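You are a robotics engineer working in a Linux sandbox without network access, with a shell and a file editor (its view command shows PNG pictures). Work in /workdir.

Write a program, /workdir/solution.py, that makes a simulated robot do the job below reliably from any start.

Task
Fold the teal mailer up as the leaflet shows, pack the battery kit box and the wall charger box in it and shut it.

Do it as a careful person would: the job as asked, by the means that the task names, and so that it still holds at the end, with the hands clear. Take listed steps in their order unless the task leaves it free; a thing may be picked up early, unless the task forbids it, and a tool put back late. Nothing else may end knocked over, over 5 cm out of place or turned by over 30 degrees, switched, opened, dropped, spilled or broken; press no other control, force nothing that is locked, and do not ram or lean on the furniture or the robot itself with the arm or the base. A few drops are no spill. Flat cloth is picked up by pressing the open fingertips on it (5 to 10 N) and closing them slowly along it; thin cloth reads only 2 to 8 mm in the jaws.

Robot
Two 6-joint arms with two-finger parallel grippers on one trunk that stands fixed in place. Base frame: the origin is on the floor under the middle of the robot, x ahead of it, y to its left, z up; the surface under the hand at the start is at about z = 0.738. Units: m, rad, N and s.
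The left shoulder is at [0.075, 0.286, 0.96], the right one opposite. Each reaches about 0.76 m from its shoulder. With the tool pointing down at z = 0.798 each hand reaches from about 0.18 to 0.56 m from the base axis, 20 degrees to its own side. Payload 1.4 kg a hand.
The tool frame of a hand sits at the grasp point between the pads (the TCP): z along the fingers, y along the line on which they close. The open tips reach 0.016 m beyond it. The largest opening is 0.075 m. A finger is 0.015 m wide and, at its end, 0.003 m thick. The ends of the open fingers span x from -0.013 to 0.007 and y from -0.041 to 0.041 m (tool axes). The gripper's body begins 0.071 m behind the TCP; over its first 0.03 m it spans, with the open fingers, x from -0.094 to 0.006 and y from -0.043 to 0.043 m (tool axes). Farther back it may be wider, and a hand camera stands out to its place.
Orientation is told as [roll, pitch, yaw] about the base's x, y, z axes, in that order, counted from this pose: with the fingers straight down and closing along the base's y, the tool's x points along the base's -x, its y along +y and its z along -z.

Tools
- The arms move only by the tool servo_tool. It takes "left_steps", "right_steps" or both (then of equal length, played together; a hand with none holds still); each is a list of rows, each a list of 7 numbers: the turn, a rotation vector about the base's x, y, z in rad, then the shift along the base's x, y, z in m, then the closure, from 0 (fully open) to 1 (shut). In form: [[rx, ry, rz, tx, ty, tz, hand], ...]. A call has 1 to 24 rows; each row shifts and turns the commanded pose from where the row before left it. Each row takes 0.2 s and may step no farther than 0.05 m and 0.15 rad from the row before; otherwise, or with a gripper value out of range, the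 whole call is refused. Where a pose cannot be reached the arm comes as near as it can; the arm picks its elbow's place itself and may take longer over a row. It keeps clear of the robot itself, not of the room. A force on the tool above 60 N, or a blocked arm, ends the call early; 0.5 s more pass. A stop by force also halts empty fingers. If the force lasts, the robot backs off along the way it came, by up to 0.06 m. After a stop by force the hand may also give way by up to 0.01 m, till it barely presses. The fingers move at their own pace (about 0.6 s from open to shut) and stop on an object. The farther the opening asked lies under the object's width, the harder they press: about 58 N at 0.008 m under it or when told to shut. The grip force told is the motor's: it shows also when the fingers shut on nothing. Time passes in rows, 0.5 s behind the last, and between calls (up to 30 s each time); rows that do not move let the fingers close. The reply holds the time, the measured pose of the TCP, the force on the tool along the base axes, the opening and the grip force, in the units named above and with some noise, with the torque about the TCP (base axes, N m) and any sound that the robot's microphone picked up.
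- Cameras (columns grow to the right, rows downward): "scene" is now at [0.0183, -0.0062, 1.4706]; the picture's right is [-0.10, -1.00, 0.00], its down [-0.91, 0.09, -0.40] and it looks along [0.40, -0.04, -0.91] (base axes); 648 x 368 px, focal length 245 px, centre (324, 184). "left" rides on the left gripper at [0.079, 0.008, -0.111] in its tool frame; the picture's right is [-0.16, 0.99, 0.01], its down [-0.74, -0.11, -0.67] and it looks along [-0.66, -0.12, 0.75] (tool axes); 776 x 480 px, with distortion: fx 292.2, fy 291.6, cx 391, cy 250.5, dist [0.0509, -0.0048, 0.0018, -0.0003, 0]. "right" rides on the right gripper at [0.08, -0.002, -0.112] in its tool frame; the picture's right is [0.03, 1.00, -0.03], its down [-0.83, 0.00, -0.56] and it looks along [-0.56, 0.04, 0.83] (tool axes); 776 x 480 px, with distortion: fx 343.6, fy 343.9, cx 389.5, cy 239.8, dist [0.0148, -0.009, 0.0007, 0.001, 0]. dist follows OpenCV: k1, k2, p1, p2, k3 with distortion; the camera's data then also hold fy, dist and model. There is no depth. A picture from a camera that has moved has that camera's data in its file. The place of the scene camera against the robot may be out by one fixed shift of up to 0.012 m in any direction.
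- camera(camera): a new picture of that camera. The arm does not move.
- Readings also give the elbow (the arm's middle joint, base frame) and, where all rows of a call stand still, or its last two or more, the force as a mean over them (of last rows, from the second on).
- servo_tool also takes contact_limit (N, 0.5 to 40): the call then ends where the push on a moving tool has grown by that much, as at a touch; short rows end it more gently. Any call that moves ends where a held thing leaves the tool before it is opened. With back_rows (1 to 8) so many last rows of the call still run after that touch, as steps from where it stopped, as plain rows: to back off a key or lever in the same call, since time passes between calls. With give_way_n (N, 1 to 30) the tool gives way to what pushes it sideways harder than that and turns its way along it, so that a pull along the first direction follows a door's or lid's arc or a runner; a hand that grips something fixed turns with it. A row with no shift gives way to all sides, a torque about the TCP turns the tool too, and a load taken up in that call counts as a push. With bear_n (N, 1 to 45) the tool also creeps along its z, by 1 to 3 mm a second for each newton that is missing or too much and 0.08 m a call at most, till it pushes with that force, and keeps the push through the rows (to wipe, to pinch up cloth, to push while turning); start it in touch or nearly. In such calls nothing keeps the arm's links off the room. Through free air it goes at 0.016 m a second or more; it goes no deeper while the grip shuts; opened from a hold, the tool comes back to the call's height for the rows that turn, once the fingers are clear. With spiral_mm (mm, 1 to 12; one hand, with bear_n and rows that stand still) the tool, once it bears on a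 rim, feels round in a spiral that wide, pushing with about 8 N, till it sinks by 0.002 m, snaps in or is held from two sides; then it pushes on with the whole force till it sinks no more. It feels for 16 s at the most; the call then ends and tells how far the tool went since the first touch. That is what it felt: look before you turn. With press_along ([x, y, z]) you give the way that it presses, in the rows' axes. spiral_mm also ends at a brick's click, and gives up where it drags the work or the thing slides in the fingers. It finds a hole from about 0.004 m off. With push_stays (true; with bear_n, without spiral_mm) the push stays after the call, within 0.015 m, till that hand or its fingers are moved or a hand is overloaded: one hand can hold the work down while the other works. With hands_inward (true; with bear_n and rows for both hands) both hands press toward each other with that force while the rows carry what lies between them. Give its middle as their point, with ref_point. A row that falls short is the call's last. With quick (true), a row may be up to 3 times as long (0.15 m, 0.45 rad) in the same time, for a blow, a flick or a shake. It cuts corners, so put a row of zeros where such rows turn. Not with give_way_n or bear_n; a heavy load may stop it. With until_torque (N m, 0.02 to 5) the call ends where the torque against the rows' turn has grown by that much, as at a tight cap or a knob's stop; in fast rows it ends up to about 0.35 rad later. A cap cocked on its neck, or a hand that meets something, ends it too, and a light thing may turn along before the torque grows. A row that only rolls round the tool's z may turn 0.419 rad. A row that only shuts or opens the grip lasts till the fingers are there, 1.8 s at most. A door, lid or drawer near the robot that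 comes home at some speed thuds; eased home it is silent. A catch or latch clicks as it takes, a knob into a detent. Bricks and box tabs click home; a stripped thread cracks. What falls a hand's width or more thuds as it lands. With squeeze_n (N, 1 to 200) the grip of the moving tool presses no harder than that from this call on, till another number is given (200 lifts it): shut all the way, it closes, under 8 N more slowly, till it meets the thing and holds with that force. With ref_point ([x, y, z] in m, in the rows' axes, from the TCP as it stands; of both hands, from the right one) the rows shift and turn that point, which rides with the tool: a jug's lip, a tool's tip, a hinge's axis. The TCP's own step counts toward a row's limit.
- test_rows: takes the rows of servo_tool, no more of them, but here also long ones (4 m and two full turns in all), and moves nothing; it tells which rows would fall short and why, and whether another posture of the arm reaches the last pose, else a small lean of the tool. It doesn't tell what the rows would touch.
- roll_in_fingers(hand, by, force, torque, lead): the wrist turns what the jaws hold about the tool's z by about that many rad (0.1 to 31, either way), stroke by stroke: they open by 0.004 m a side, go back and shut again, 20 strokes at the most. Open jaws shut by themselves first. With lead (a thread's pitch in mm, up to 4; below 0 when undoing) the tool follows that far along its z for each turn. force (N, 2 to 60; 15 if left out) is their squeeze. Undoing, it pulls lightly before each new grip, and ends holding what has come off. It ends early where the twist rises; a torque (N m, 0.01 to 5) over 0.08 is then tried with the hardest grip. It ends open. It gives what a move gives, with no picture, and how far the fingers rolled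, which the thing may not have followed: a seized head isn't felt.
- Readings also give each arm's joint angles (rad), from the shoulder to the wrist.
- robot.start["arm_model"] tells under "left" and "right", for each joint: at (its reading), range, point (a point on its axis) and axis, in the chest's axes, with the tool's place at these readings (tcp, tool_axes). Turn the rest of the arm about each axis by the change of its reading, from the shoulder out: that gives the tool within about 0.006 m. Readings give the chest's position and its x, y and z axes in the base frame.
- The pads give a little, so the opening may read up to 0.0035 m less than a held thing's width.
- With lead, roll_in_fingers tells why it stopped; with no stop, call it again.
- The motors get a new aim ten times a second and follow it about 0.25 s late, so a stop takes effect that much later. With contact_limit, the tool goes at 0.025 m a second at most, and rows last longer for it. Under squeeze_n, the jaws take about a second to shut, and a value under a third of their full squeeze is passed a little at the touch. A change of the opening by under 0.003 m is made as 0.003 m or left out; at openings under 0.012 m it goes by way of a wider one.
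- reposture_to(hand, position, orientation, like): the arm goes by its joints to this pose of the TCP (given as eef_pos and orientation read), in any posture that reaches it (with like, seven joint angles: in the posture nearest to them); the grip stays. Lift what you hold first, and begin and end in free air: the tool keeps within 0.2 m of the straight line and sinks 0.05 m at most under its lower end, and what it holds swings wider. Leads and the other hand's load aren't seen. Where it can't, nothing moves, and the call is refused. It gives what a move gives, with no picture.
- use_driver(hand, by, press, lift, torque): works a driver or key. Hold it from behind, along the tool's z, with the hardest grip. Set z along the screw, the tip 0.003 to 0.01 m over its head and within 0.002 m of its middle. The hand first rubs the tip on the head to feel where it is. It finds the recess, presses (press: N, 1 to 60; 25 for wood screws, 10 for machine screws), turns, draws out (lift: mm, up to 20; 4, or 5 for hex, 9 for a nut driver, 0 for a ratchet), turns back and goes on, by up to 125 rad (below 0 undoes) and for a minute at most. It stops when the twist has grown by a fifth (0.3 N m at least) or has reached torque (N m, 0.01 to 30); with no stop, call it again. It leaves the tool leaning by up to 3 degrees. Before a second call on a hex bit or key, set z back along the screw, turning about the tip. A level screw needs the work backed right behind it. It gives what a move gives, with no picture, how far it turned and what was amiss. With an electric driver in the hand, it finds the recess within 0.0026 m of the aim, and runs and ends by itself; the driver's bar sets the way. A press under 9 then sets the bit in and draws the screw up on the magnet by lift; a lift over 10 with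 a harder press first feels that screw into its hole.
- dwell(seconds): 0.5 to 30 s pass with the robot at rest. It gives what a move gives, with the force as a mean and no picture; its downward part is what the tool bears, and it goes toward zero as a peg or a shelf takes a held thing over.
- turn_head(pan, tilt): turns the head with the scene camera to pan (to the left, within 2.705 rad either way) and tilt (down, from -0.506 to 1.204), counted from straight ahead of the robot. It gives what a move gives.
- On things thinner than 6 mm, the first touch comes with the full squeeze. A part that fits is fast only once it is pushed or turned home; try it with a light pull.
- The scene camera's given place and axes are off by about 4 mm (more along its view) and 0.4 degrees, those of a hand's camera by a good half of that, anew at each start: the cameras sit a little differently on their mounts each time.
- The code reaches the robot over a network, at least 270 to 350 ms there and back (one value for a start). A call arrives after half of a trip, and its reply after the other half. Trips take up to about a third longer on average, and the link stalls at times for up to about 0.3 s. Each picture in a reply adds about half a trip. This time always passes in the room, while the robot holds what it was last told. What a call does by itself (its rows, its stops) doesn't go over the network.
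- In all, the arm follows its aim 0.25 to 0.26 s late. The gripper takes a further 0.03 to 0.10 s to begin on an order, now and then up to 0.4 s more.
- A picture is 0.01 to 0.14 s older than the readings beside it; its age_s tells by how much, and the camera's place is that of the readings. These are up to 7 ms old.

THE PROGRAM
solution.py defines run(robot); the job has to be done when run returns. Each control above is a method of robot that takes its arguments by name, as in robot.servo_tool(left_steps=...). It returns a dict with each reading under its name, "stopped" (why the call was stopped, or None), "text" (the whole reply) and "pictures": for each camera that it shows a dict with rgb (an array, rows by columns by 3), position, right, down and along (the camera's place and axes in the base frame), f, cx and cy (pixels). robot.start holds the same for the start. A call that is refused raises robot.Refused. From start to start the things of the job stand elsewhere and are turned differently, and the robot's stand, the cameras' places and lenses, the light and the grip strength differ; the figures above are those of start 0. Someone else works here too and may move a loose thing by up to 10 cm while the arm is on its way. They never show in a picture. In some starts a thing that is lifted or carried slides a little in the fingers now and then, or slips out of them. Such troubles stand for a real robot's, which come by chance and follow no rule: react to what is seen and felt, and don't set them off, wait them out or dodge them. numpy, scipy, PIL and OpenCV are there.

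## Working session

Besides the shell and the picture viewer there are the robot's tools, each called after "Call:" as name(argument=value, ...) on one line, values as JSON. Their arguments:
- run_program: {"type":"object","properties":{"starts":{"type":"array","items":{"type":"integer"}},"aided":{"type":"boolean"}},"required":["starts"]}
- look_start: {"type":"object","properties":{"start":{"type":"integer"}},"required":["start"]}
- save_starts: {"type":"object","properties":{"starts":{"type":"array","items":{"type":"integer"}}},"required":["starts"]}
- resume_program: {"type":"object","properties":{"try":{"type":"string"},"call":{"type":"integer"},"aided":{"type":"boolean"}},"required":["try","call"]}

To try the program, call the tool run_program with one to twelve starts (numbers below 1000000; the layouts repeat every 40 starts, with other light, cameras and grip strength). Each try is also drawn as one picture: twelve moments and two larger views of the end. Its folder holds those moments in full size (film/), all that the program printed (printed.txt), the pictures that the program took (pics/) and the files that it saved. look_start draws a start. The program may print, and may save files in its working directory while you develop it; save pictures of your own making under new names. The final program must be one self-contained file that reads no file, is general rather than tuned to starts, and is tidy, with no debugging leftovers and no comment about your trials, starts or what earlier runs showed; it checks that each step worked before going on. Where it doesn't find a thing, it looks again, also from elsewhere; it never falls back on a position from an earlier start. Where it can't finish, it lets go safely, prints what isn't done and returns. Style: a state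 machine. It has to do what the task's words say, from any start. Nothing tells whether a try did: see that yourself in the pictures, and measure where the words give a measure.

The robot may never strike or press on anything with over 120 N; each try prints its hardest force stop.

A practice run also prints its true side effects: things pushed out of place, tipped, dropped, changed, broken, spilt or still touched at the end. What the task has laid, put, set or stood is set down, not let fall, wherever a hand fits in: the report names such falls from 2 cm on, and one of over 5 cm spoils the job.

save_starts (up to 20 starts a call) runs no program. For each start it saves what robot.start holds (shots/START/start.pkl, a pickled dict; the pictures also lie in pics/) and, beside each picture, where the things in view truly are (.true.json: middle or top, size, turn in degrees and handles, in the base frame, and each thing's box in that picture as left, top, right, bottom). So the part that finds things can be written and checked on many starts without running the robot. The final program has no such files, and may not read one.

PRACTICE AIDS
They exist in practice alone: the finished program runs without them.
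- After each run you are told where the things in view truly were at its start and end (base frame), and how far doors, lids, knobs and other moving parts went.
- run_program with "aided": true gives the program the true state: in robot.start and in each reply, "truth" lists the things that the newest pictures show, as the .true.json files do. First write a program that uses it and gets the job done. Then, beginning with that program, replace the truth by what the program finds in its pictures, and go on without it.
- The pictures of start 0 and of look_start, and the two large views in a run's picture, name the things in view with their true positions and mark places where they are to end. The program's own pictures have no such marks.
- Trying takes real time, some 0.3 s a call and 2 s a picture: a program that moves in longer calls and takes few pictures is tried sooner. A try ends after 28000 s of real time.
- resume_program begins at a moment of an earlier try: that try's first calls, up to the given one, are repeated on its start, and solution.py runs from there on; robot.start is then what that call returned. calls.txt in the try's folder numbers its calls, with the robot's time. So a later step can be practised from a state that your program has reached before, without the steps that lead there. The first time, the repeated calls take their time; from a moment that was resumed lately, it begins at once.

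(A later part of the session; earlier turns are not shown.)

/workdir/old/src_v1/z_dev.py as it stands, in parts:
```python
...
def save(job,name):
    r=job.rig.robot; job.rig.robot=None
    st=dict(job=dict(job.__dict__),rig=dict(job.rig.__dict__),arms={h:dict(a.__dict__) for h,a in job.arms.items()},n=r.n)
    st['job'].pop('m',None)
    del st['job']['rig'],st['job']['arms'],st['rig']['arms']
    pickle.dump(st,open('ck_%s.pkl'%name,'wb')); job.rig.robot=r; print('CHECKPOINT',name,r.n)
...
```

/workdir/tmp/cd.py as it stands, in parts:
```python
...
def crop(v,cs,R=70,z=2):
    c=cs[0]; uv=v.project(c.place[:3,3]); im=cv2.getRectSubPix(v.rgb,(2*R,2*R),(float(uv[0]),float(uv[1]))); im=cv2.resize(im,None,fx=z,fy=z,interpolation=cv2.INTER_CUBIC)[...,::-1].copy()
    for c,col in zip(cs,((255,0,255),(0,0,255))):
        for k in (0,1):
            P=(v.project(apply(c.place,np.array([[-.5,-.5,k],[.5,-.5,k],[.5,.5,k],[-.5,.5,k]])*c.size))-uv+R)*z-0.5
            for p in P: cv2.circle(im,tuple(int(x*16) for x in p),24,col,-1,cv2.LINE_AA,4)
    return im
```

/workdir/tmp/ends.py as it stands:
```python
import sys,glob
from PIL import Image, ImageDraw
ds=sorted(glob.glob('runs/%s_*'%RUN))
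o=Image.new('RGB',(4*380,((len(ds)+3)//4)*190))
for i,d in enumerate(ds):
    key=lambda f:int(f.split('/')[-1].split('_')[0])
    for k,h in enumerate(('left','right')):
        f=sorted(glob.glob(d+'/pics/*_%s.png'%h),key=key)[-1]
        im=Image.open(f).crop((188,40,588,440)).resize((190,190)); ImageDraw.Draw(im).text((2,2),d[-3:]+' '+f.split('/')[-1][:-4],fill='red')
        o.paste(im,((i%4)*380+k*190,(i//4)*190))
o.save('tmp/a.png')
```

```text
truly, at the start (base frame, m): teal mailer middle [0.28, 0.157, 0.733], turned -101.0 degrees; battery kit box middle [0.293, -0.167, 0.74], turned 106.0 degrees; teal mailer inside top [0.284, 0.156, 0.735], turned -101.0 degrees; wall charger box middle [0.395, -0.108, 0.745], turned 139.0 degrees; teal mailer left back ear middle [0.403, 0.271, 0.733], turned to 0.0 degrees (shut 90.0, open 0.0); teal mailer left outer wall middle [0.307, 0.297, 0.733], turned to 0.0 degrees (shut 90.0, open 0.0); teal mailer right inner wall middle [0.239, -0.057, 0.733], turned to 0.0 degrees (shut 90.0, open 0.0); teal mailer right back ear middle [0.352, 0.006, 0.733], turned to 0.0 degrees (shut 90.0, open 0.0); teal mailer right wall top middle [0.246, -0.021, 0.733], turned to 0.0 degrees (shut 90.0, open 0.0); teal mailer left wall top middle [0.314, 0.335, 0.733], turned to 0.0 degrees (shut 90.0, open 0.0); teal mailer back wall middle [0.379, 0.138, 0.733], turned to -0.0 degrees (shut 90.0, open 0.0); teal mailer right outer wall middle [0.253, 0.017, 0.733], turned to 0.0 degrees (shut 90.0, open 0.0); teal mailer left inner wall middle [0.321, 0.371, 0.733], turned to 0.0 degrees (shut 90.0, open 0.0); teal mailer left lid wing middle [0.501, 0.24, 0.733], turned to 0.0 degrees (shut 90.0, open 0.0); teal mailer right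 lid wing middle [0.455, -0.002, 0.733], turned to 0.0 degrees (shut 90.0, open 0.0); teal mailer left front ear middle [0.208, 0.308, 0.733], turned to -0.0 degrees (shut 90.0, open 0.0)
truly, at the end (base frame, m): lens ring middle [0.436, -0.417, 0.747], turned -83.0 degrees; yellow cloth middle [0.16, 0.665, 0.75], its own corners [[0.237, 0.701, 0.738], [0.205, 0.627, 0.734], [0.083, 0.622, 0.733], [0.091, 0.763, 0.734]], 29% lying open; lens ring middle [0.43, -0.368, 0.747], turned -83.0 degrees; loudspeaker middle [0.486, -0.415, 0.749], turned -83.0 degrees; camera module middle [0.423, -0.308, 0.749], turned -83.0 degrees; sim reader middle [0.48, -0.361, 0.749], turned -83.0 degrees; camera module middle [0.418, -0.26, 0.749], turned -83.0 degrees; vibration motor middle [0.474, -0.304, 0.749], turned -83.0 degrees; parts carrier middle [0.489, -0.337, 0.74], turned -83.0 degrees; white tray middle [0.43, 0.737, 0.744], turned -80.0 degrees; charging coil middle [0.556, -0.422, 0.747], turned -83.0 degrees; earpiece middle [0.468, -0.254, 0.749], turned -83.0 degrees; phone battery pack middle [0.547, -0.347, 0.749], turned -83.0 degrees; teal mailer left wall top middle [0.422, 0.187, 0.802], turned to 89.4 degrees (shut 90.0, open 0.0); teal mailer left outer wall middle [0.422, 0.19, 0.768], turned to 89.6 degrees (shut 90.0, open 0.0); teal mailer left lid wing middle [0.423, 0.18, 0.774], turned to 88.1 degrees (shut 90.0, open 0.0)
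truly, parts that move: teal mailer left back ear turns from 90 (shut) to 0 (open) degrees: 0 at the start, -28.3 to 156.5 on the way, 89.6 at the end; teal mailer left outer wall turns from 90 (shut) to 0 (open) degrees: 0 at the start, -12 to 91 on the way, 89.6 at the end; teal mailer right inner wall turns from 90 (shut) to 0 (open) degrees: 0 at the start, 0 to 129.6 on the way, 93.3 at the end; teal mailer right back ear turns from 90 (shut) to 0 (open) degrees: 0 at the start, -28.3 to 152 on the way, 89.6 at the end; teal mailer right wall top turns from 90 (shut) to 0 (open) degrees: 0 at the start, -0.4 to 88 on the way, 86.1 at the end; teal mailer left wall top turns from 90 (shut) to 0 (open) degrees: 0 at the start, -0.6 to 93 on the way, 89.4 at the end; teal mailer back wall turns from 90 (shut) to 0 (open) degrees: -0 at the start, -0 to 148.3 on the way, 91.1 at the end; teal mailer right outer wall turns from 90 (shut) to 0 (open) degrees: 0 at the start, -0.6 to 90.4 on the way, 89.6 at the end
In state clear: the fingers have missed a box
In state pack: the fingers have missed a box

start 179: the program ran to its end; ended at 1753 s after 789 calls; force stops 0; side effects: none; picture: runs/201_start179/film.png
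truly, at the start (base frame, m): teal mailer middle [0.287, 0.159, 0.75], turned -110.0 degrees; battery kit box middle [0.519, -0.09, 0.758], turned -6.0 degrees; teal mailer inside top [0.29, 0.158, 0.752], turned -110.0 degrees; wall charger box middle [0.439, -0.169, 0.763], turned 2.0 degrees; lens ring middle [0.363, -0.462, 0.764], turned -115.0 degrees; lens ring middle [0.382, -0.422, 0.764], turned -115.0 degrees; camera module middle [0.405, -0.372, 0.766], turned -115.0 degrees; loudspeaker middle [0.41, -0.488, 0.765], turned -115.0 degrees; sim reader middle [0.432, -0.443, 0.765], turned -115.0 degrees; camera module middle [0.424, -0.331, 0.766], turned -115.0 degrees; vibration motor middle [0.453, -0.396, 0.766], turned -115.0 degrees; teal mailer back wall middle [0.381, 0.124, 0.751], turned to 0.0 degrees (shut 90.0, open 0.0); parts carrier middle [0.451, -0.43, 0.757], turned -115.0 degrees; teal mailer front wall middle [0.192, 0.194, 0.75], turned to 0.0 degrees (shut 90.0, open 0.0); earpiece middle [0.473, -0.354, 0.766], turned -115.0 degrees; teal mailer right outer wall middle [0.237, 0.025, 0.75], turned to -0.0 degrees (shut 90.0, open 0.0)
truly, at the end (base frame, m): lens ring middle [0.363, -0.462, 0.764], turned -115.0 degrees; lens ring middle [0.382, -0.422, 0.764], turned -115.0 degrees; yellow cloth middle [0.33, 0.622, 0.767], its own corners [[0.413, 0.639, 0.755], [0.365, 0.575, 0.751], [0.245, 0.597, 0.75], [0.285, 0.733, 0.752]], 29% lying open; loudspeaker middle [0.41, -0.488, 0.765], turned -115.0 degrees; sim reader middle [0.432, -0.443, 0.765], turned -115.0 degrees; camera module middle [0.405, -0.372, 0.766], turned -115.0 degrees; vibration motor middle [0.453, -0.396, 0.766], turned -115.0 degrees; parts carrier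 middle [0.451, -0.43, 0.757], turned -115.0 degrees; charging coil middle [0.47, -0.532, 0.763], turned -115.0 degrees; camera module middle [0.424, -0.331, 0.766], turned -115.0 degrees; phone battery pack middle [0.5, -0.469, 0.766], turned -115.0 degrees; earpiece middle [0.473, -0.354, 0.766], turned -115.0 degrees; charging port board middle [0.524, -0.417, 0.765], turned -115.0 degrees; logic board middle [0.543, -0.376, 0.765], turned -115.0 degrees; teal mailer left wall top middle [0.399, 0.185, 0.819], turned to 91.6 degrees (shut 90.0, open 0.0); teal mailer left outer wall middle [0.399, 0.188, 0.785], turned to 89.6 degrees (shut 90.0, open 0.0)
truly, parts that move: teal mailer back wall turns from 90 (shut) to 0 (open) degrees: 0 at the start, 0 to 146 on the way, 91 at the end; teal mailer front wall turns from 90 (shut) to 0 (open) degrees: 0 at the start, 0 to 148.1 on the way, 89.3 at the end; teal mailer right outer wall turns from 90 (shut) to 0 (open) degrees: -0 at the start, -5.5 to 90.4 on the way, 89.6 at the end; teal mailer left inner wall turns from 90 (shut) to 0 (open) degrees: 0 at the start, -0.1 to 121.7 on the way, 88.8 at the end; teal mailer left front ear turns from 90 (shut) to 0 (open) degrees: -0 at the start, -24.3 to 157.8 on the way, 89.6 at the end; teal mailer left wall top turns from 90 (shut) to 0 (open) degrees: 0 at the start, -0.4 to 94.2 on the way, 91.6 at the end; teal mailer left back ear turns from 90 (shut) to 0 (open) degrees: 0 at the start, -19.8 to 152.4 on the way, 89.6 at the end; teal mailer left outer wall turns from 90 (shut) to 0 (open) degrees: -0 at the start, -2.6 to 92.1 on the way, 89.6 at the end

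start 180: the program ran to its end; ended at 1652 s after 722 calls; force stops 0; side effects: none; picture: runs/201_start180/film.png
truly, at the start (base frame, m): teal mailer middle [0.354, 0.308, 0.75], turned -98.0 degrees; battery kit box middle [0.366, -0.037, 0.756], turned 107.0 degrees; teal mailer inside top [0.358, 0.307, 0.751], turned -98.0 degrees; wall charger box middle [0.548, 0.077, 0.761], turned 68.0 degrees; teal mailer front wall middle [0.254, 0.323, 0.75], turned to 0.0 degrees (shut 90.0, open 0.0); teal mailer back wall middle [0.454, 0.293, 0.75], turned to -0.0 degrees (shut 90.0, open 0.0); teal mailer left outer wall middle [0.375, 0.45, 0.75], turned to 0.0 degrees (shut 90.0, open 0.0); teal mailer left front ear middle [0.275, 0.456, 0.75], turned to 0.0 degrees (shut 90.0, open 0.0); teal mailer right inner wall middle [0.322, 0.092, 0.75], turned to 0.0 degrees (shut 90.0, open 0.0); teal mailer right outer wall middle [0.333, 0.167, 0.75], turned to 0.0 degrees (shut 90.0, open 0.0); teal mailer right front ear middle [0.236, 0.189, 0.75], turned to -0.0 degrees (shut 90.0, open 0.0); teal mailer right wall top middle [0.327, 0.129, 0.75], turned to 0.0 degrees (shut 90.0, open 0.0); teal mailer left wall top middle [0.381, 0.487, 0.75], turned to 0.0 degrees (shut 90.0, open 0.0); teal mailer left back ear middle [0.473, 0.427, 0.75], turned to 0.0 degrees (shut 90.0, open 0.0); teal mailer right back ear middle [0.433, 0.16, 0.75], turned to 0.0 degrees (shut 90.0, open 0.0); teal mailer left inner wall middle [0.386, 0.524, 0.75], turned to 0.0 degrees (shut 90.0, open 0.0)
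truly, at the end (base frame, m): yellow cloth middle [0.239, 0.811, 0.766], its own corners [[0.314, 0.849, 0.754], [0.285, 0.775, 0.751], [0.164, 0.764, 0.749], [0.167, 0.906, 0.751]], 29% lying open; teal mailer left front ear middle [0.427, 0.187, 0.783], turned to 89.6 degrees (shut 90.0, open 0.0); teal mailer left wall top middle [0.462, 0.178, 0.818], turned to 93.4 degrees (shut 90.0, open 0.0); teal mailer left outer wall middle [0.463, 0.181, 0.784], turned to 89.6 degrees (shut 90.0, open 0.0); teal mailer left lid wing middle [0.46, 0.17, 0.791], turned to 89.1 degrees (shut 90.0, open 0.0); teal mailer left inner wall middle [0.461, 0.174, 0.784], turned to 86.0 degrees (shut 90.0, open 0.0)
truly, parts that move: teal mailer front wall turns from 90 (shut) to 0 (open) degrees: 0 at the start, 0 to 143.2 on the way, 89.3 at the end; teal mailer back wall turns from 90 (shut) to 0 (open) degrees: -0 at the start, -0 to 104.4 on the way, 91.1 at the end; teal mailer left outer wall turns from 90 (shut) to 0 (open) degrees: 0 at the start, -5.8 to 92.7 on the way, 89.6 at the end; teal mailer left front ear turns from 90 (shut) to 0 (open) degrees: 0 at the start, -12.1 to 157.5 on the way, 89.6 at the end; teal mailer right inner wall turns from 90 (shut) to 0 (open) degrees: 0 at the start, -0.1 to 120.5 on the way, 86.7 at the end; teal mailer right outer wall turns from 90 (shut) to 0 (open) degrees: 0 at the start, -0.5 to 90.4 on the way, 89.6 at the end; teal mailer right front ear turns from 90 (shut) to 0 (open) degrees: -0 at the start, -12.1 to 158.4 on the way, 89.6 at the end; teal mailer right wall top turns from 90 (shut) to 0 (open) degrees: 0 at the start, -0.3 to 94.7 on the way, 92.7 at the end

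start 181: the program ran to its end; ended at 1305 s after 574 calls; force stops 0; side effects: none; picture: runs/201_start181/film.png
truly, at the start (base frame, m): teal mailer middle [0.416, 0.169, 0.746], turned -80.0 degrees; battery kit box middle [0.618, -0.127, 0.754], turned -136.0 degrees; teal mailer inside top [0.42, 0.17, 0.747], turned -80.0 degrees; wall charger box middle [0.44, -0.171, 0.758], turned 89.0 degrees; teal mailer front wall middle [0.317, 0.151, 0.746], turned to 0.0 degrees (shut 90.0, open 0.0); teal mailer right front ear middle [0.342, 0.018, 0.746], turned to -0.0 degrees (shut 90.0, open 0.0); teal mailer left front ear middle [0.293, 0.284, 0.746], turned to -0.0 degrees (shut 90.0, open 0.0); teal mailer right outer wall middle [0.442, 0.029, 0.746], turned to 0.0 degrees (shut 90.0, open 0.0); teal mailer left outer wall middle [0.39, 0.31, 0.746], turned to 0.0 degrees (shut 90.0, open 0.0); teal mailer right wall top middle [0.449, -0.009, 0.746], turned to 0.0 degrees (shut 90.0, open 0.0); teal mailer left wall top middle [0.383, 0.347, 0.746], turned to 0.0 degrees (shut 90.0, open 0.0); teal mailer back wall middle [0.515, 0.188, 0.746], turned to -0.0 degrees (shut 90.0, open 0.0); teal mailer right inner wall middle [0.456, -0.045, 0.746], turned to 0.0 degrees (shut 90.0, open 0.0); teal mailer left inner wall middle [0.376, 0.384, 0.746], turned to 0.0 degrees (shut 90.0, open 0.0); teal mailer right back ear middle [0.539, 0.055, 0.746], turned to 0.0 degrees (shut 90.0, open 0.0); teal mailer left back ear middle [0.489, 0.32, 0.746], turned to 0.0 degrees (shut 90.0, open 0.0)
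truly, at the end (base frame, m): yellow cloth middle [0.299, 0.618, 0.763], its own corners [[0.374, 0.656, 0.751], [0.345, 0.582, 0.747], [0.224, 0.572, 0.745], [0.227, 0.714, 0.747]], 29% lying open; teal mailer left wall top middle [0.411, 0.173, 0.815], turned to 91.3 degrees (shut 90.0, open 0.0); lens ring middle [0.604, -0.459, 0.76], turned -79.0 degrees; lens ring middle [0.595, -0.409, 0.76], turned -79.0 degrees; teal mailer left outer wall middle [0.411, 0.176, 0.781], turned to 89.6 degrees (shut 90.0, open 0.0); camera module middle [0.583, -0.347, 0.762], turned -79.0 degrees; teal mailer left inner wall middle [0.411, 0.169, 0.781], turned to 88.1 degrees (shut 90.0, open 0.0); teal mailer left lid wing middle [0.411, 0.165, 0.787], turned to 89.1 degrees (shut 90.0, open 0.0); white tray middle [0.566, 0.7, 0.757], turned -78.0 degrees; camera module middle [0.574, -0.298, 0.762], turned -79.0 degrees; loudspeaker middle [0.653, -0.454, 0.762], turned -79.0 degrees
truly, parts that move: teal mailer front wall turns from 90 (shut) to 0 (open) degrees: 0 at the start, 0 to 147.2 on the way, 89.3 at the end; teal mailer right front ear turns from 90 (shut) to 0 (open) degrees: -0 at the start, -24.1 to 157.6 on the way, 89.6 at the end; teal mailer left front ear turns from 90 (shut) to 0 (open) degrees: -0 at the start, -24.1 to 157.5 on the way, 89.6 at the end; teal mailer right outer wall turns from 90 (shut) to 0 (open) degrees: 0 at the start, -0.7 to 90.4 on the way, 89.7 at the end; teal mailer left outer wall turns from 90 (shut) to 0 (open) degrees: 0 at the start, -1.8 to 91.3 on the way, 89.6 at the end; teal mailer right wall top turns from 90 (shut) to 0 (open) degrees: 0 at the start, -0.5 to 98 on the way, 94 at the end; teal mailer left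 wall top turns from 90 (shut) to 0 (open) degrees: 0 at the start, -0.5 to 94.6 on the way, 91.3 at the end; teal mailer back wall turns from 90 (shut) to 0 (open) degrees: -0 at the start, -0 to 148.4 on the way, 91.1 at the end

start 182: the program ran to its end; ended at 1507 s after 682 calls; force stops 0; side effects: none; picture: runs/201_start182/film.png
truly, at the start (base frame, m): teal mailer middle [0.297, 0.146, 0.734], turned -73.0 degrees; battery kit box middle [0.577, -0.004, 0.741], turned -49.0 degrees; teal mailer inside top [0.301, 0.148, 0.735], turned -73.0 degrees; wall charger box middle [0.449, -0.093, 0.745], turned 87.0 degrees; teal mailer back wall middle [0.394, 0.176, 0.734], turned to 0.0 degrees (shut 90.0, open 0.0); teal mailer right inner wall middle [0.36, -0.062, 0.734], turned to 0.0 degrees (shut 90.0, open 0.0); teal mailer left back ear middle [0.353, 0.304, 0.734], turned to 0.0 degrees (shut 90.0, open 0.0); teal mailer right wall top middle [0.349, -0.027, 0.734], turned to 0.0 degrees (shut 90.0, open 0.0); teal mailer left outer wall middle [0.256, 0.283, 0.734], turned to 0.0 degrees (shut 90.0, open 0.0); teal mailer lid middle [0.489, 0.204, 0.734], turned to 0.0 degrees (shut 90.0, open 0.0); teal mailer right outer wall middle [0.338, 0.01, 0.734], turned to 0.0 degrees (shut 90.0, open 0.0); teal mailer right front ear middle [0.241, -0.012, 0.734], turned to -0.0 degrees (shut 90.0, open 0.0); teal mailer front wall middle [0.201, 0.117, 0.734], turned to 0.0 degrees (shut 90.0, open 0.0); teal mailer right back ear middle [0.431, 0.046, 0.734], turned to 0.0 degrees (shut 90.0, open 0.0); teal mailer left wall top middle [0.245, 0.32, 0.734], turned to 0.0 degrees (shut 90.0, open 0.0); teal mailer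 left lid wing middle [0.454, 0.322, 0.734], turned to 0.0 degrees (shut 90.0, open 0.0)
truly, at the end (base frame, m): yellow cloth middle [0.241, 0.699, 0.751], its own corners [[0.319, 0.732, 0.738], [0.284, 0.66, 0.735], [0.163, 0.659, 0.733], [0.177, 0.8, 0.735]], 29% lying open; lens ring middle [0.466, -0.38, 0.748], turned -81.0 degrees; lens ring middle [0.458, -0.332, 0.748], turned -81.0 degrees; loudspeaker middle [0.515, -0.377, 0.75], turned -81.0 degrees; camera module middle [0.449, -0.273, 0.75], turned -81.0 degrees; sim reader middle [0.507, -0.323, 0.75], turned -81.0 degrees; camera module middle [0.442, -0.226, 0.75], turned -81.0 degrees; teal mailer left wall top middle [0.395, 0.16, 0.803], turned to 90.2 degrees (shut 90.0, open 0.0); vibration motor middle [0.498, -0.268, 0.75], turned -81.0 degrees; parts carrier middle [0.515, -0.3, 0.74], turned -81.0 degrees; charging coil middle [0.583, -0.382, 0.748], turned -81.0 degrees; teal mailer left outer wall middle [0.395, 0.164, 0.768], turned to 89.6 degrees (shut 90.0, open 0.0); teal mailer left inner wall middle [0.394, 0.157, 0.769], turned to 90.1 degrees (shut 90.0, open 0.0); teal mailer left lid wing middle [0.395, 0.153, 0.775], turned to 88.1 degrees (shut 90.0, open 0.0); earpiece middle [0.491, -0.218, 0.75], turned -81.0 degrees; phone battery pack middle [0.571, -0.307, 0.75], turned -81.0 degrees
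truly, parts that move: teal mailer back wall turns from 90 (shut) to 0 (open) degrees: 0 at the start, 0 to 104.3 on the way, 91 at the end; teal mailer right inner wall turns from 90 (shut) to 0 (open) degrees: 0 at the start, 0 to 130.9 on the way, 87.2 at the end; teal mailer left back ear turns from 90 (shut) to 0 (open) degrees: 0 at the start, -13.4 to 151.5 on the way, 89.6 at the end; teal mailer right wall top turns from 90 (shut) to 0 (open) degrees: 0 at the start, -0.3 to 94.1 on the way, 92.2 at the end; teal mailer left outer wall turns from 90 (shut) to 0 (open) degrees: 0 at the start, -7 to 92.3 on the way, 89.6 at the end; teal mailer lid turns from 90 (shut) to 0 (open) degrees: 0 at the start, -7.4 to 91.1 on the way, 90.9 at the end; teal mailer right outer wall turns from 90 (shut) to 0 (open) degrees: 0 at the start, -1.9 to 90.4 on the way, 89.6 at the end; teal mailer right front ear turns from 90 (shut) to 0 (open) degrees: -0 at the start, -18.6 to 158.7 on the way, 89.6 at the end
In state flaps: the mailer has been moved

start 183: the program ran to its end; ended at 1293 s after 722 calls; force stops 0; side effects: none; picture: runs/201_start183/film.png
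truly, at the start (base frame, m): teal mailer middle [0.319, 0.336, 0.746], turned -90.0 degrees; battery kit box middle [0.308, -0.002, 0.754], turned 82.0 degrees; teal mailer inside top [0.323, 0.336, 0.748], turned -90.0 degrees; wall charger box middle [0.637, 0.057, 0.757], turned -151.0 degrees; teal mailer left outer wall middle [0.319, 0.479, 0.746], turned to 0.0 degrees (shut 90.0, open 0.0); teal mailer left wall top middle [0.319, 0.517, 0.746], turned to 0.0 degrees (shut 90.0, open 0.0); teal mailer left back ear middle [0.419, 0.471, 0.746], turned to 0.0 degrees (shut 90.0, open 0.0); teal mailer left inner wall middle [0.319, 0.554, 0.746], turned to 0.0 degrees (shut 90.0, open 0.0); teal mailer left front ear middle [0.219, 0.471, 0.746], turned to -0.0 degrees (shut 90.0, open 0.0); teal mailer back wall middle [0.421, 0.336, 0.746], turned to -0.0 degrees (shut 90.0, open 0.0); teal mailer front wall middle [0.219, 0.336, 0.746], turned to 0.0 degrees (shut 90.0, open 0.0); teal mailer left lid wing middle [0.521, 0.46, 0.746], turned to 0.0 degrees (shut 90.0, open 0.0); camera module middle [0.515, -0.22, 0.763], turned -37.0 degrees; teal mailer lid middle [0.52, 0.337, 0.746], turned to -0.0 degrees (shut 90.0, open 0.0); camera module middle [0.552, -0.248, 0.763], turned -37.0 degrees; teal mailer right outer wall middle [0.32, 0.193, 0.746], turned to 0.0 degrees (shut 90.0, open 0.0)
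truly, at the end (base frame, m): teal mailer middle [0.354, 0.154, 0.746], turned -101.0 degrees; battery kit box middle [0.405, -0.228, 0.754], turned -1.0 degrees; teal mailer inside top [0.358, 0.153, 0.748], turned -101.0 degrees; wall charger box middle [0.496, 0.633, 0.757], turned -150.0 degrees; teal mailer left front ear middle [0.28, 0.303, 0.756], turned to 18.7 degrees (shut 90.0, open 0.0); teal mailer left inner wall middle [0.394, 0.368, 0.746], turned to -0.0 degrees (shut 90.0, open 0.0); teal mailer left wall top middle [0.387, 0.332, 0.746], turned to -0.0 degrees (shut 90.0, open 0.0); teal mailer left outer wall middle [0.38, 0.295, 0.746], turned to 0.0 degrees (shut 90.0, open 0.0); yellow cloth middle [0.237, 0.779, 0.763], its own corners [[0.313, 0.814, 0.751], [0.282, 0.741, 0.747], [0.16, 0.734, 0.746], [0.168, 0.876, 0.747]], 29% lying open; teal mailer left back ear middle [0.477, 0.268, 0.746], turned to 0.0 degrees (shut 90.0, open 0.0); teal mailer front wall middle [0.255, 0.173, 0.747], turned to 0.8 degrees (shut 90.0, open 0.0); camera module middle [0.515, -0.22, 0.763], turned -37.0 degrees; camera module middle [0.552, -0.248, 0.763], turned -37.0 degrees
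truly, parts that move: teal mailer left outer wall turns from 90 (shut) to 0 (open) degrees: 0 at the start, 0 to 0.5 on the way, 0 at the end; teal mailer left wall top turns from 90 (shut) to 0 (open) degrees: 0 at the start, 0 to 0 on the way, -0 at the end; teal mailer left back ear turns from 90 (shut) to 0 (open) degrees: 0 at the start, 0 to 0 on the way, 0 at the end; teal mailer left inner wall turns from 90 (shut) to 0 (open) degrees: 0 at the start, 0 to 0 on the way, -0 at the end; teal mailer left front ear turns from 90 (shut) to 0 (open) degrees: -0 at the start, -0 to 27.1 on the way, 18.7 at the end; teal mailer back wall turns from 90 (shut) to 0 (open) degrees: -0 at the start, -0 to 3.9 on the way, -0 at the end; teal mailer front wall turns from 90 (shut) to 0 (open) degrees: 0 at the start, 0 to 2.3 on the way, 0.8 at the end; teal mailer left lid wing turns from 90 (shut) to 0 (open) degrees: 0 at the start, 0 to 0 on the way, 0 at the end
In state clear: the mailer has been moved
In state clear: the wall charger box is not to be found
In state recover: the wall charger box is not to be found
In state recover: the wall charger box is not to be found
In state recover: the wall charger box is not to be found
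In state recover: the wall charger box is not to be found
In state walls: the finger has slipped off the card
In state walls: the finger has slipped off the card
In state walls: the finger has slipped off the card
In state walls: the finger has slipped off the card
In state walls: the finger has slipped off the card
In state walls: the finger has slipped off the card
In state walls: the finger has slipped off the card
Not done: left lift front did not work, so the mailer is not folded, packed and shut.
```

```bash
cd /workdir; for d in runs/201_*; do echo "$d: $(cut -c1-120 $d/printed.txt | tr '\n' ';')"; done; (echo "RUN=201"; cat tmp/ends.py) | python3 -
```

```text
runs/201_start172: In state sides: stopped in row 12 (left hand): the force on the tool passed its limit at 60 N (the readings are from aft;In state sides: the finger has slipped off the card;
runs/201_start173: 
runs/201_start174: In state walls: there is no room for a motion;
runs/201_start175: In state clear: the wall charger box has been moved;
runs/201_start176: 
runs/201_start177: In state clear: there is no room for a motion;In state clear: there is no room for a motion;In state clear: there is no room for a motion;In state clear: there is no room for a motion;In state clear: there is no room for a motion;In state pack: there is no room for a motion;In state pack: there is no room for a motion;In state pack: there is no room for a motion;
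runs/201_start178: In state clear: the fingers have missed a box;In state pack: the fingers have missed a box;
runs/201_start179: 
runs/201_start180: 
runs/201_start181: 
runs/201_start182: In state flaps: the mailer has been moved;
runs/201_start183: In state clear: the mailer has been moved;In state clear: the wall charger box is not to be found;In state recover: the wall charger box is not to be found;In state recover: the wall charger box is not to be found;In state recover: the wall charger box is not to be found;In state recover: the wall charger box is not to be found;In state walls: the finger has slipped off the card;In state walls: the finger has slipped off the card;In state walls: the finger has slipped off the card;In state walls: the finger has slipped off the card;In state walls: the finger has slipped off the card;In state walls: the finger has slipped off the card;In state walls: the finger has slipped off the card;Not done: left lift front did not work, so the mailer is not folded, packed and shut.;
```

View /workdir/tmp/a.png

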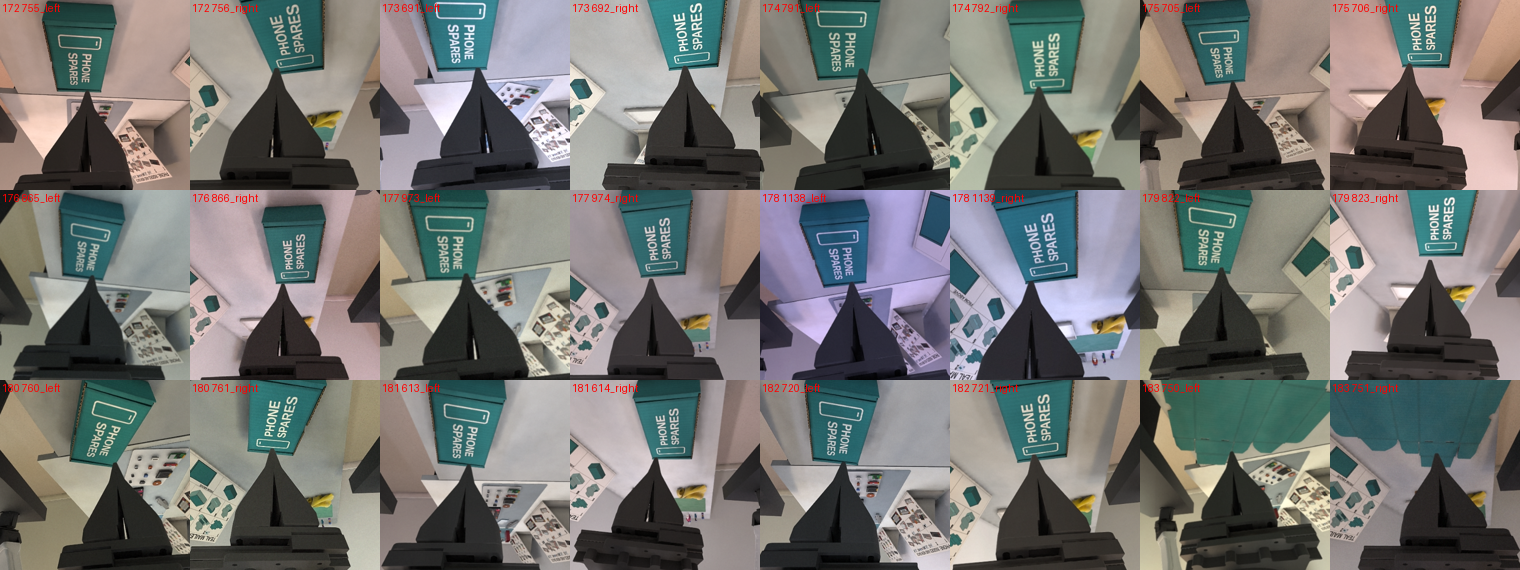

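View /workdir/runs/201_start177/film.png

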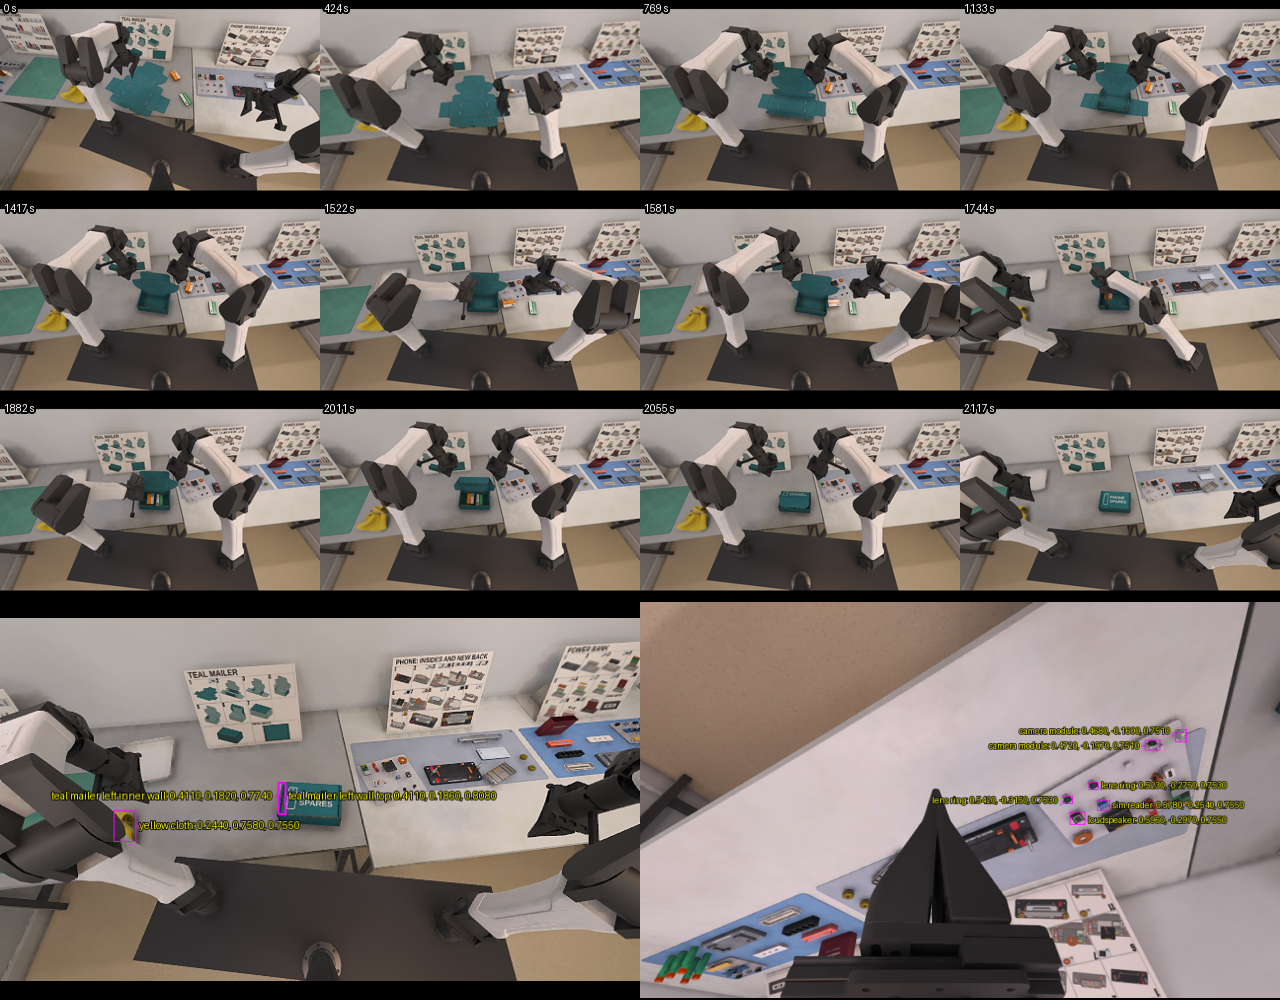

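View /workdir/runs/201_start183/film.png

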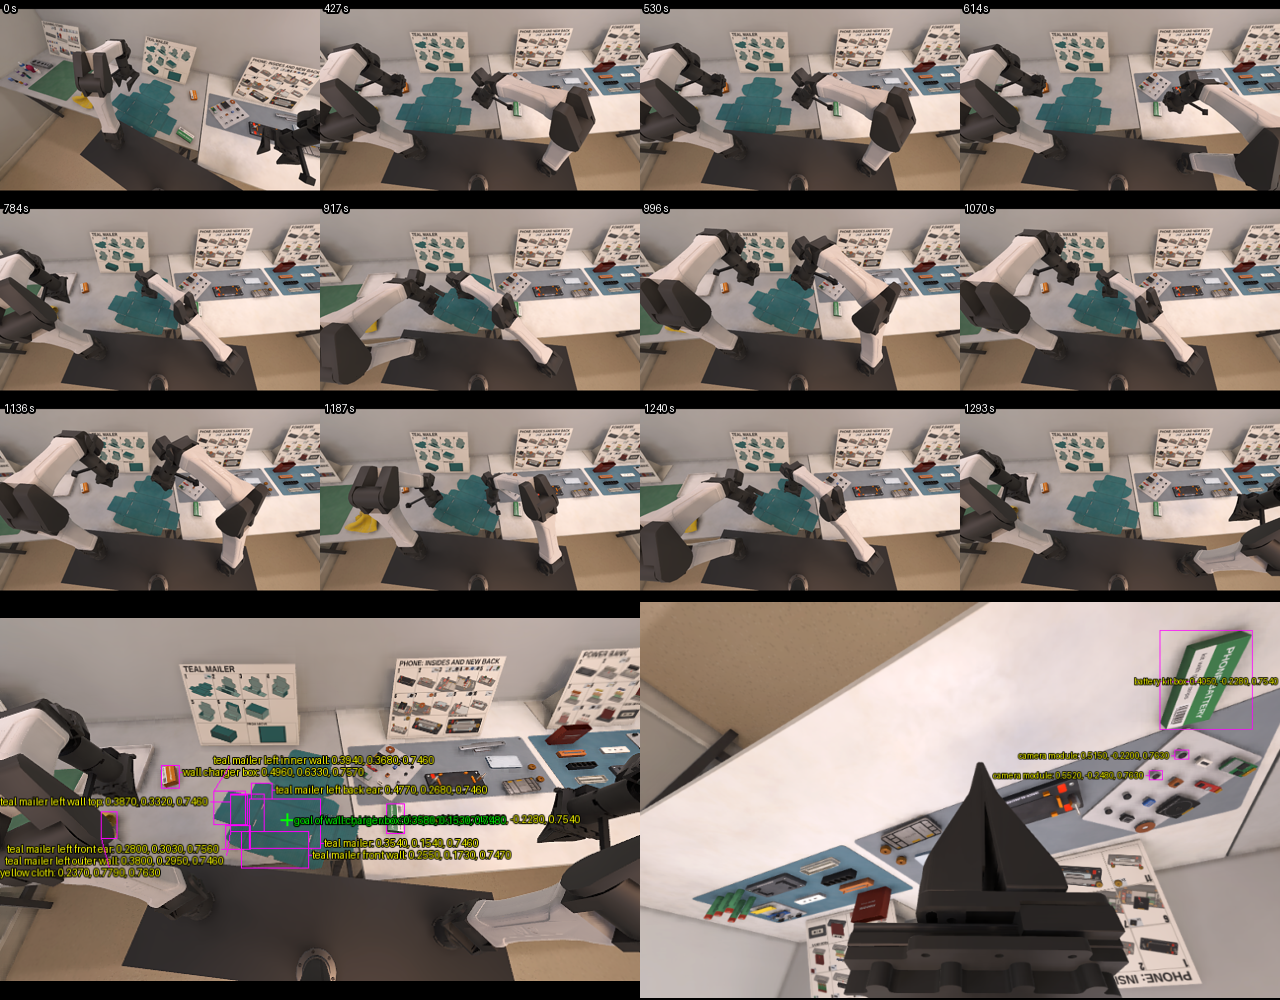

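```bash
cd /workdir; awk '$1>=38 && $1<=260 {d=$2-p; p=$2; printf "%s%.1f ", ($4=="camera"?"["$1"]c":""), d}' runs/201_start178/calls.txt; echo; cat src/i_room.py
```

```text
[38]c82.3 4.7 8.4 4.8 [42]c0.4 1.6 1.0 1.1 1.1 1.4 1.3 1.3 1.5 1.3 1.6 1.1 1.5 1.1 1.7 1.1 1.7 1.0 1.5 1.2 1.7 1.3 1.5 1.5 1.8 4.2 3.9 1.1 1.0 [71]c0.4 1.5 1.2 1.1 1.2 1.4 1.3 1.7 1.6 3.4 3.2 [82]c0.4 [83]c0.6 2.9 5.1 [86]c0.4 1.7 1.6 1.1 1.1 1.4 1.5 1.1 2.2 1.4 1.8 1.1 1.7 1.2 1.6 1.5 1.8 1.3 2.0 1.1 1.7 1.7 1.6 1.1 1.5 1.6 1.4 1.0 1.7 2.2 1.3 1.7 1.2 1.6 1.5 1.8 1.4 2.2 1.4 2.5 [126]c0.4 [127]c0.5 [128]c0.5 5.1 1.7 4.8 1.1 1.1 [134]c0.3 [135]c0.7 [136]c0.5 3.5 [138]c0.5 [139]c0.5 5.1 1.5 4.7 [143]c0.3 1.6 1.1 1.6 1.3 1.5 1.6 1.7 1.3 1.7 1.1 1.5 1.1 1.5 1.6 1.6 1.2 1.7 1.0 2.2 1.4 1.6 1.1 1.8 1.2 1.8 4.8 1.2 1.0 1.2 [173]c0.3 1.5 1.1 1.1 1.4 1.3 1.6 1.6 3.3 3.3 [183]c0.4 [184]c0.6 7.5 3.6 [187]c0.4 1.7 1.1 1.6 4.4 1.3 1.3 1.3 1.2 2.7 2.8 3.3 [199]c0.3 [200]c0.6 [201]c0.5 5.5 4.5 3.8 [205]c0.4 3.0 [207]c0.4 3.5 [209]c0.4 4.7 [211]c0.3 4.7 [213]c0.4 3.6 [215]c0.4 3.9 [217]c0.4 4.9 [219]c0.4 4.9 4.5 [222]c0.3 2.8 [224]c0.4 3.4 [226]c0.4 4.6 [228]c0.4 4.7 [230]c0.5 3.6 [232]c0.4 3.9 [234]c0.4 4.9 [236]c0.3 5.0 8.8 [239]c0.4 3.5 1.6 3.3 3.3 1.5 1.1 1.1 1.2 3.5 3.9 3.9 3.4 1.6 3.2 3.2 [255]c0.4 [256]c0.6 [257]c0.5 6.5 3.0 [260]c0.4 


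# ---------------------------------------------------------------- where things should lie

WORK_PLACE = np.array([0.425, 0.07, 0.0])
FLAT_PLACE = np.array([0.402, 0.11, 4 * DEG])
WORK_LEEWAY = np.array([0.012, 0.07, 5 * DEG])


def laid_out(points, spots):
    """The points, given in a thing's own frame, for each of its spots (x, y, heading)."""
    x, y, heading = np.asarray(spots).T[..., None]
    u, v, z = np.asarray(points).T
    return np.stack(np.broadcast_arrays(x + u * np.cos(heading) - v * np.sin(heading),
                                        y + u * np.sin(heading) + v * np.cos(heading), z), -1)


def spot_of(thing):
    return np.r_[thing.place[:2, 3], thing.heading]


def all_spots(xs, ys, headings):
    return np.stack(np.meshgrid(xs, ys, np.multiply(headings, DEG)), -1).reshape(-1, 3)


def outline_points(m):
    panel, point = (column[(EDGES[3] > 0) & EDGES[4]][::3] for column in EDGES[:2])
    return np.einsum("nij,nj->ni", m.stack[panel, :3, :3], point) + m.stack[panel, :3, 3]


def awkwardness(m, table, spots):
    """How badly the mailer would lie at each spot for the next folds."""
    def lack(points, wanted):
        return np.maximum(wanted - table.gaps(laid_out(points, spots)).min(1), 0)

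    cost = (((spots - (FLAT_PLACE if m.flat else WORK_PLACE)) / WORK_LEEWAY) ** 2).sum(1)
    if m.flat:
        # The front edge needs room for the hand and gives no hold where it is flush with the table's rim.
        # Nothing may swing up under the robot's deck.
        edge = laid_out([(-0.135, 0.05, 0), (-0.135, -0.05, 0)], spots)
        rim = sample(table.rim, on_grid(edge))
        room = np.minimum(edge[..., 0].max(1) - 0.212, np.maximum(rim - 0.032, np.minimum(-rim, -0.005)).min(1))
        room = np.minimum(room, laid_out(outline_points(Mailer(np.eye(4))), spots)[..., 0].min(1) - DECK[1, 0] - 0.008)
        cost = np.sqrt(cost) + (np.maximum(-room, 0) / 0.004) ** 2 + (np.maximum(np.abs(spots[:, 1]) - 0.22, 0) / 0.02) ** 2
    elif all(map(m.latched, HANDS)):
        # Either hand has to reach all of the inside.
        cost += (np.maximum(np.abs(spots[:, 1]) - 0.075, 0) / 0.012) ** 2
    else:
        beside = [(u, side * v, table.z + z) for side in (1, -1) for u in (-0.02, 0.05) for v, z in ((0.28, 0), (0.33, 0.005))]
        cost += np.minimum(lack(beside, 0) / 0.005, 2) ** 2
    corners = laid_out([(u, v, 0) for u, v in ((-0.05, 0.1), (-0.05, -0.1), (0, 0.15), (0, -0.15))], spots)
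    overhang = np.maximum(-sample(table.rim, on_grid(corners)).min(1), 0)
    across = laid_out([(0, v, 0) for v in np.arange(-0.25, 0.25, 0.01)], spots)
    uneven = sample(table.plain, on_grid(across)).min(1) < 0.005
    snags = sum(weight * np.exp(-(((spots - snag) / [0.025, 0.04, 0.15]) ** 2).sum(1)) for snag, weight in table.snags[m.flat].items())
    return cost + (lack(outline_points(m.at(0, 0, 0)), table.margin) / 0.004) ** 2 + (overhang / 0.005) ** 2 + uneven + snags


def best_spot(m, table):
    spots = all_spots(np.arange(0.305, 0.45, 0.01), np.arange(-0.2, 0.3, 0.015), range(-48, 49, 4))
    return spots[awkwardness(m, table, spots).argmin()]


def sliding_way(m, table, goal):
    """Poses of the mailer from here to the goal, drawn back towards the robot where it would meet something."""
    start, points = spot_of(m), outline_points(m.at(0, 0, 0))
    way = [m]
    for spot in np.linspace(start, goal, 3 + int(np.linalg.norm((goal - start) * [1, 1, 0.25]) / 0.05))[1:-1]:
        nearer = spot - np.outer(np.arange(0, 0.06, 0.005), EX)
        room = np.minimum(table.gaps(laid_out(points, nearer)).min(1), table.margin)
        way.append(m.at(*nearer[(room + 0.2 * nearer[:, 0]).argmax()]))
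    return way + [m.at(*goal)]


def working_zone(m, table, spot):
    """For each cell, how far it lies outside the room that the mailer and the hands will need."""
    way = sliding_way(m, table, spot)
    raised = way[-1].bent({wall: max(m.angles[wall], 42) for wall in ("front", "back")})
    way += sliding_way(raised, table, best_spot(raised, table))
    beside = [way[-1].point("base", x, side * y) for x, y in ((-170, 200), (-70, 390), (100, 390), (300, 260)) for side in (1, -1)]
    return distance_to(np.any([hull(beside)] + [hull(outline_points(now)) for now in way], 0)) - 0.01


def footprint(carton, margin=0.0):
    return [(x * carton.size[0], y * (carton.size[1] + 2 * margin), 0) for x in (-0.5, 0, 0.5) for y in (-0.5, 0, 0.5)]


def taken(mailer, cartons):
    """For each cell, how far it lies from the mailer and the boxes."""
    return distance_to(np.any([hull(apply(mailer.frames[name], PANELS[name].corners)) for name in NAMES]
                              + [hull(apply(carton.place, footprint(carton))) for carton in cartons], 0))


def crowding(carton, spots, distance, margin=0.0):
    """How far a box at each spot would reach into what a map of distances stands for."""
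    return np.maximum(-sample(distance, on_grid(laid_out(footprint(carton, margin), spots))).min(1), 0)


def stretch(hand, spots):
    """How far a box at each spot lies beyond where the hand grips it with ease."""
    x, y = (spots[:, :2] - SHOULDER[hand]).T
    return np.hypot(x, y) - 0.46 - 0.1 * np.cos(spots[:, 2] - np.arctan2(y, x)) ** 2


def parking_spots(carton, hand, table, zone, others):
    """Places for a box outside the working zone, the best first."""
    spots = all_spots(np.arange(0.22, 0.62, 0.02), SIDE[hand] * np.arange(-0.1, 0.7, 0.02), range(-90, 91, 30))
    x, y = (spots[:, :2] - SHOULDER[hand]).T
    room = np.minimum(table.plain - 0.003, others - 0.02)
    cost = (crowding(carton, spots, zone) / 0.01 + crowding(carton, spots, room, 0.015) / 0.002
            + np.maximum(stretch(hand, spots), 0) / 0.01 + np.abs(np.hypot(x, y) - 0.36) / 0.1
            + np.linalg.norm(spots[:, :2] - WORK_PLACE[:2], axis=1) / 0.15 + np.maximum(0.3 - spots[:, 0], 0) / 0.04)
    chosen = []
    for _ in range(25):
        chosen.append(spots[cost.argmin()])
        cost[np.abs((spots - chosen[-1]) * [1, 1, 0.1]).max(1) < 0.045] = np.inf
    return [flat_pose(x, y, table.z, heading) for x, y, heading in chosen]


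def far_side(carton, hand):
    """The one of a box's four sides that faces away from the arm, in its own axes."""
    return max((EX, -EX, EY, -EY), key=lambda side: (carton.place[:2, :3] @ side) @ unit(carton.place[:2, 3] - SHOULDER[hand])
               + 0.25 * abs(side[1]))


def nearer_spot(carton, hand, table, others):
    """A place that a box can be drawn to by its far side, and where it can be gripped."""
    moves = all_spots(np.arange(-0.2, 0.05, 0.01), np.arange(-0.2, 0.21, 0.01), range(-45, 46, 15))
    length, start, room = np.hypot(*moves.T[:2]), spot_of(carton), np.minimum(table.plain, others - 0.008)
    askew = 1 + dot(laid_out([far_side(carton, hand)], np.outer(start[2] + moves[:, 2] / 2, EZ))[:, 0, :2], unit(moves[:, :2]))
    cost = (np.maximum(stretch(hand, start + moves), 0) / 0.01 + length / 0.1 + np.abs(moves[:, 2]) * 0.3 / (length + 0.01)
            + sum(crowding(carton, start + u * moves, room) for u in (0.2, 0.4, 0.6, 0.8, 1)) / 0.008 + 10 * (length < 0.03)
            + (askew / 0.08) ** 2)
    x, y, heading = start + moves[cost.argmin()]
    return flat_pose(x, y, table.z, heading)
```

```bash
cd /workdir; ls runs/201_start177/pics/*.png | xargs -n1 basename | sed 's/.png//' | sed -n 18,50p | tr '\n' ' '; awk '$1>=36 && $1<=175 {d=$2-p; p=$2; printf "%s%.1f ", ($4=="camera"?"["$1"]c":""), d}' runs/201_start177/calls.txt; python3 - <<'E'
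import glob
from PIL import Image, ImageDraw
key=lambda f:int(f.split('/')[-1].split('_')[0])
fs=[f for f in sorted(glob.glob('runs/201_start177/pics/*.png'),key=key) if 75<key(f)<200][:12]
o=Image.new('RGB',(4*390,3*240))
for i,f in enumerate(fs):
    im=Image.open(f)
    if 'scene' in f: im=im.crop((220,60,560,270))
    im=im.resize((390,240)); ImageDraw.Draw(im).text((2,2),f.split('/')[-1][:-4],fill='red'); o.paste(im,(i%4*390,i//4*240))
o.save('tmp/a.png')
E
```

```text
044_right 046_right 049_right 055_right 096_scene 107_scene 108_right 111_right 137_scene 146_scene 147_right 152_left 153_right 154_scene 158_left 159_right 160_scene 162_scene 163_right 169_left 170_right 171_scene 174_left 175_right 176_scene 178_scene 179_right 185_left 186_right 187_scene 191_left 192_right 193_scene [36]c76.4 4.8 [38]c0.3 4.9 24.5 4.5 [42]c0.4 1.6 1.1 1.1 1.1 1.4 1.2 1.1 1.3 1.6 1.2 1.5 1.1 1.6 1.2 1.6 1.1 1.5 1.3 2.2 1.1 1.5 1.5 1.7 1.1 1.7 1.5 1.7 1.3 1.9 3.8 1.1 1.1 1.3 [76]c0.3 1.5 1.1 1.1 1.1 1.5 1.2 1.7 1.6 3.5 [86]c0.3 [87]c0.6 2.4 5.1 [90]c0.4 1.7 1.3 1.1 1.1 1.6 1.1 1.0 1.3 1.7 1.3 1.7 1.7 1.7 1.4 1.7 1.3 1.5 1.3 1.7 4.4 3.9 [112]c0.4 1.5 1.5 1.1 1.7 1.6 3.7 3.5 [120]c0.3 [121]c0.6 2.7 2.2 1.5 2.1 [126]c0.3 [127]c0.6 [128]c0.5 4.7 3.6 3.4 [132]c0.4 [133]c0.6 [134]c0.6 4.8 [136]c0.4 [137]c0.5 5.1 1.6 2.5 1.4 1.8 [143]c0.4 [144]c0.6 [145]c0.5 4.9 4.5 [148]c0.4 [149]c0.6 [150]c0.6 4.8 [152]c0.4 [153]c0.6 4.9 1.7 2.1 1.4 1.9 [159]c0.4 [160]c0.5 [161]c0.6 4.8 4.5 1.1 [165]c0.4 [166]c0.5 [167]c0.6 4.9 [169]c0.4 [170]c0.5 5.1 1.7 2.1 1.5 1.7 
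```

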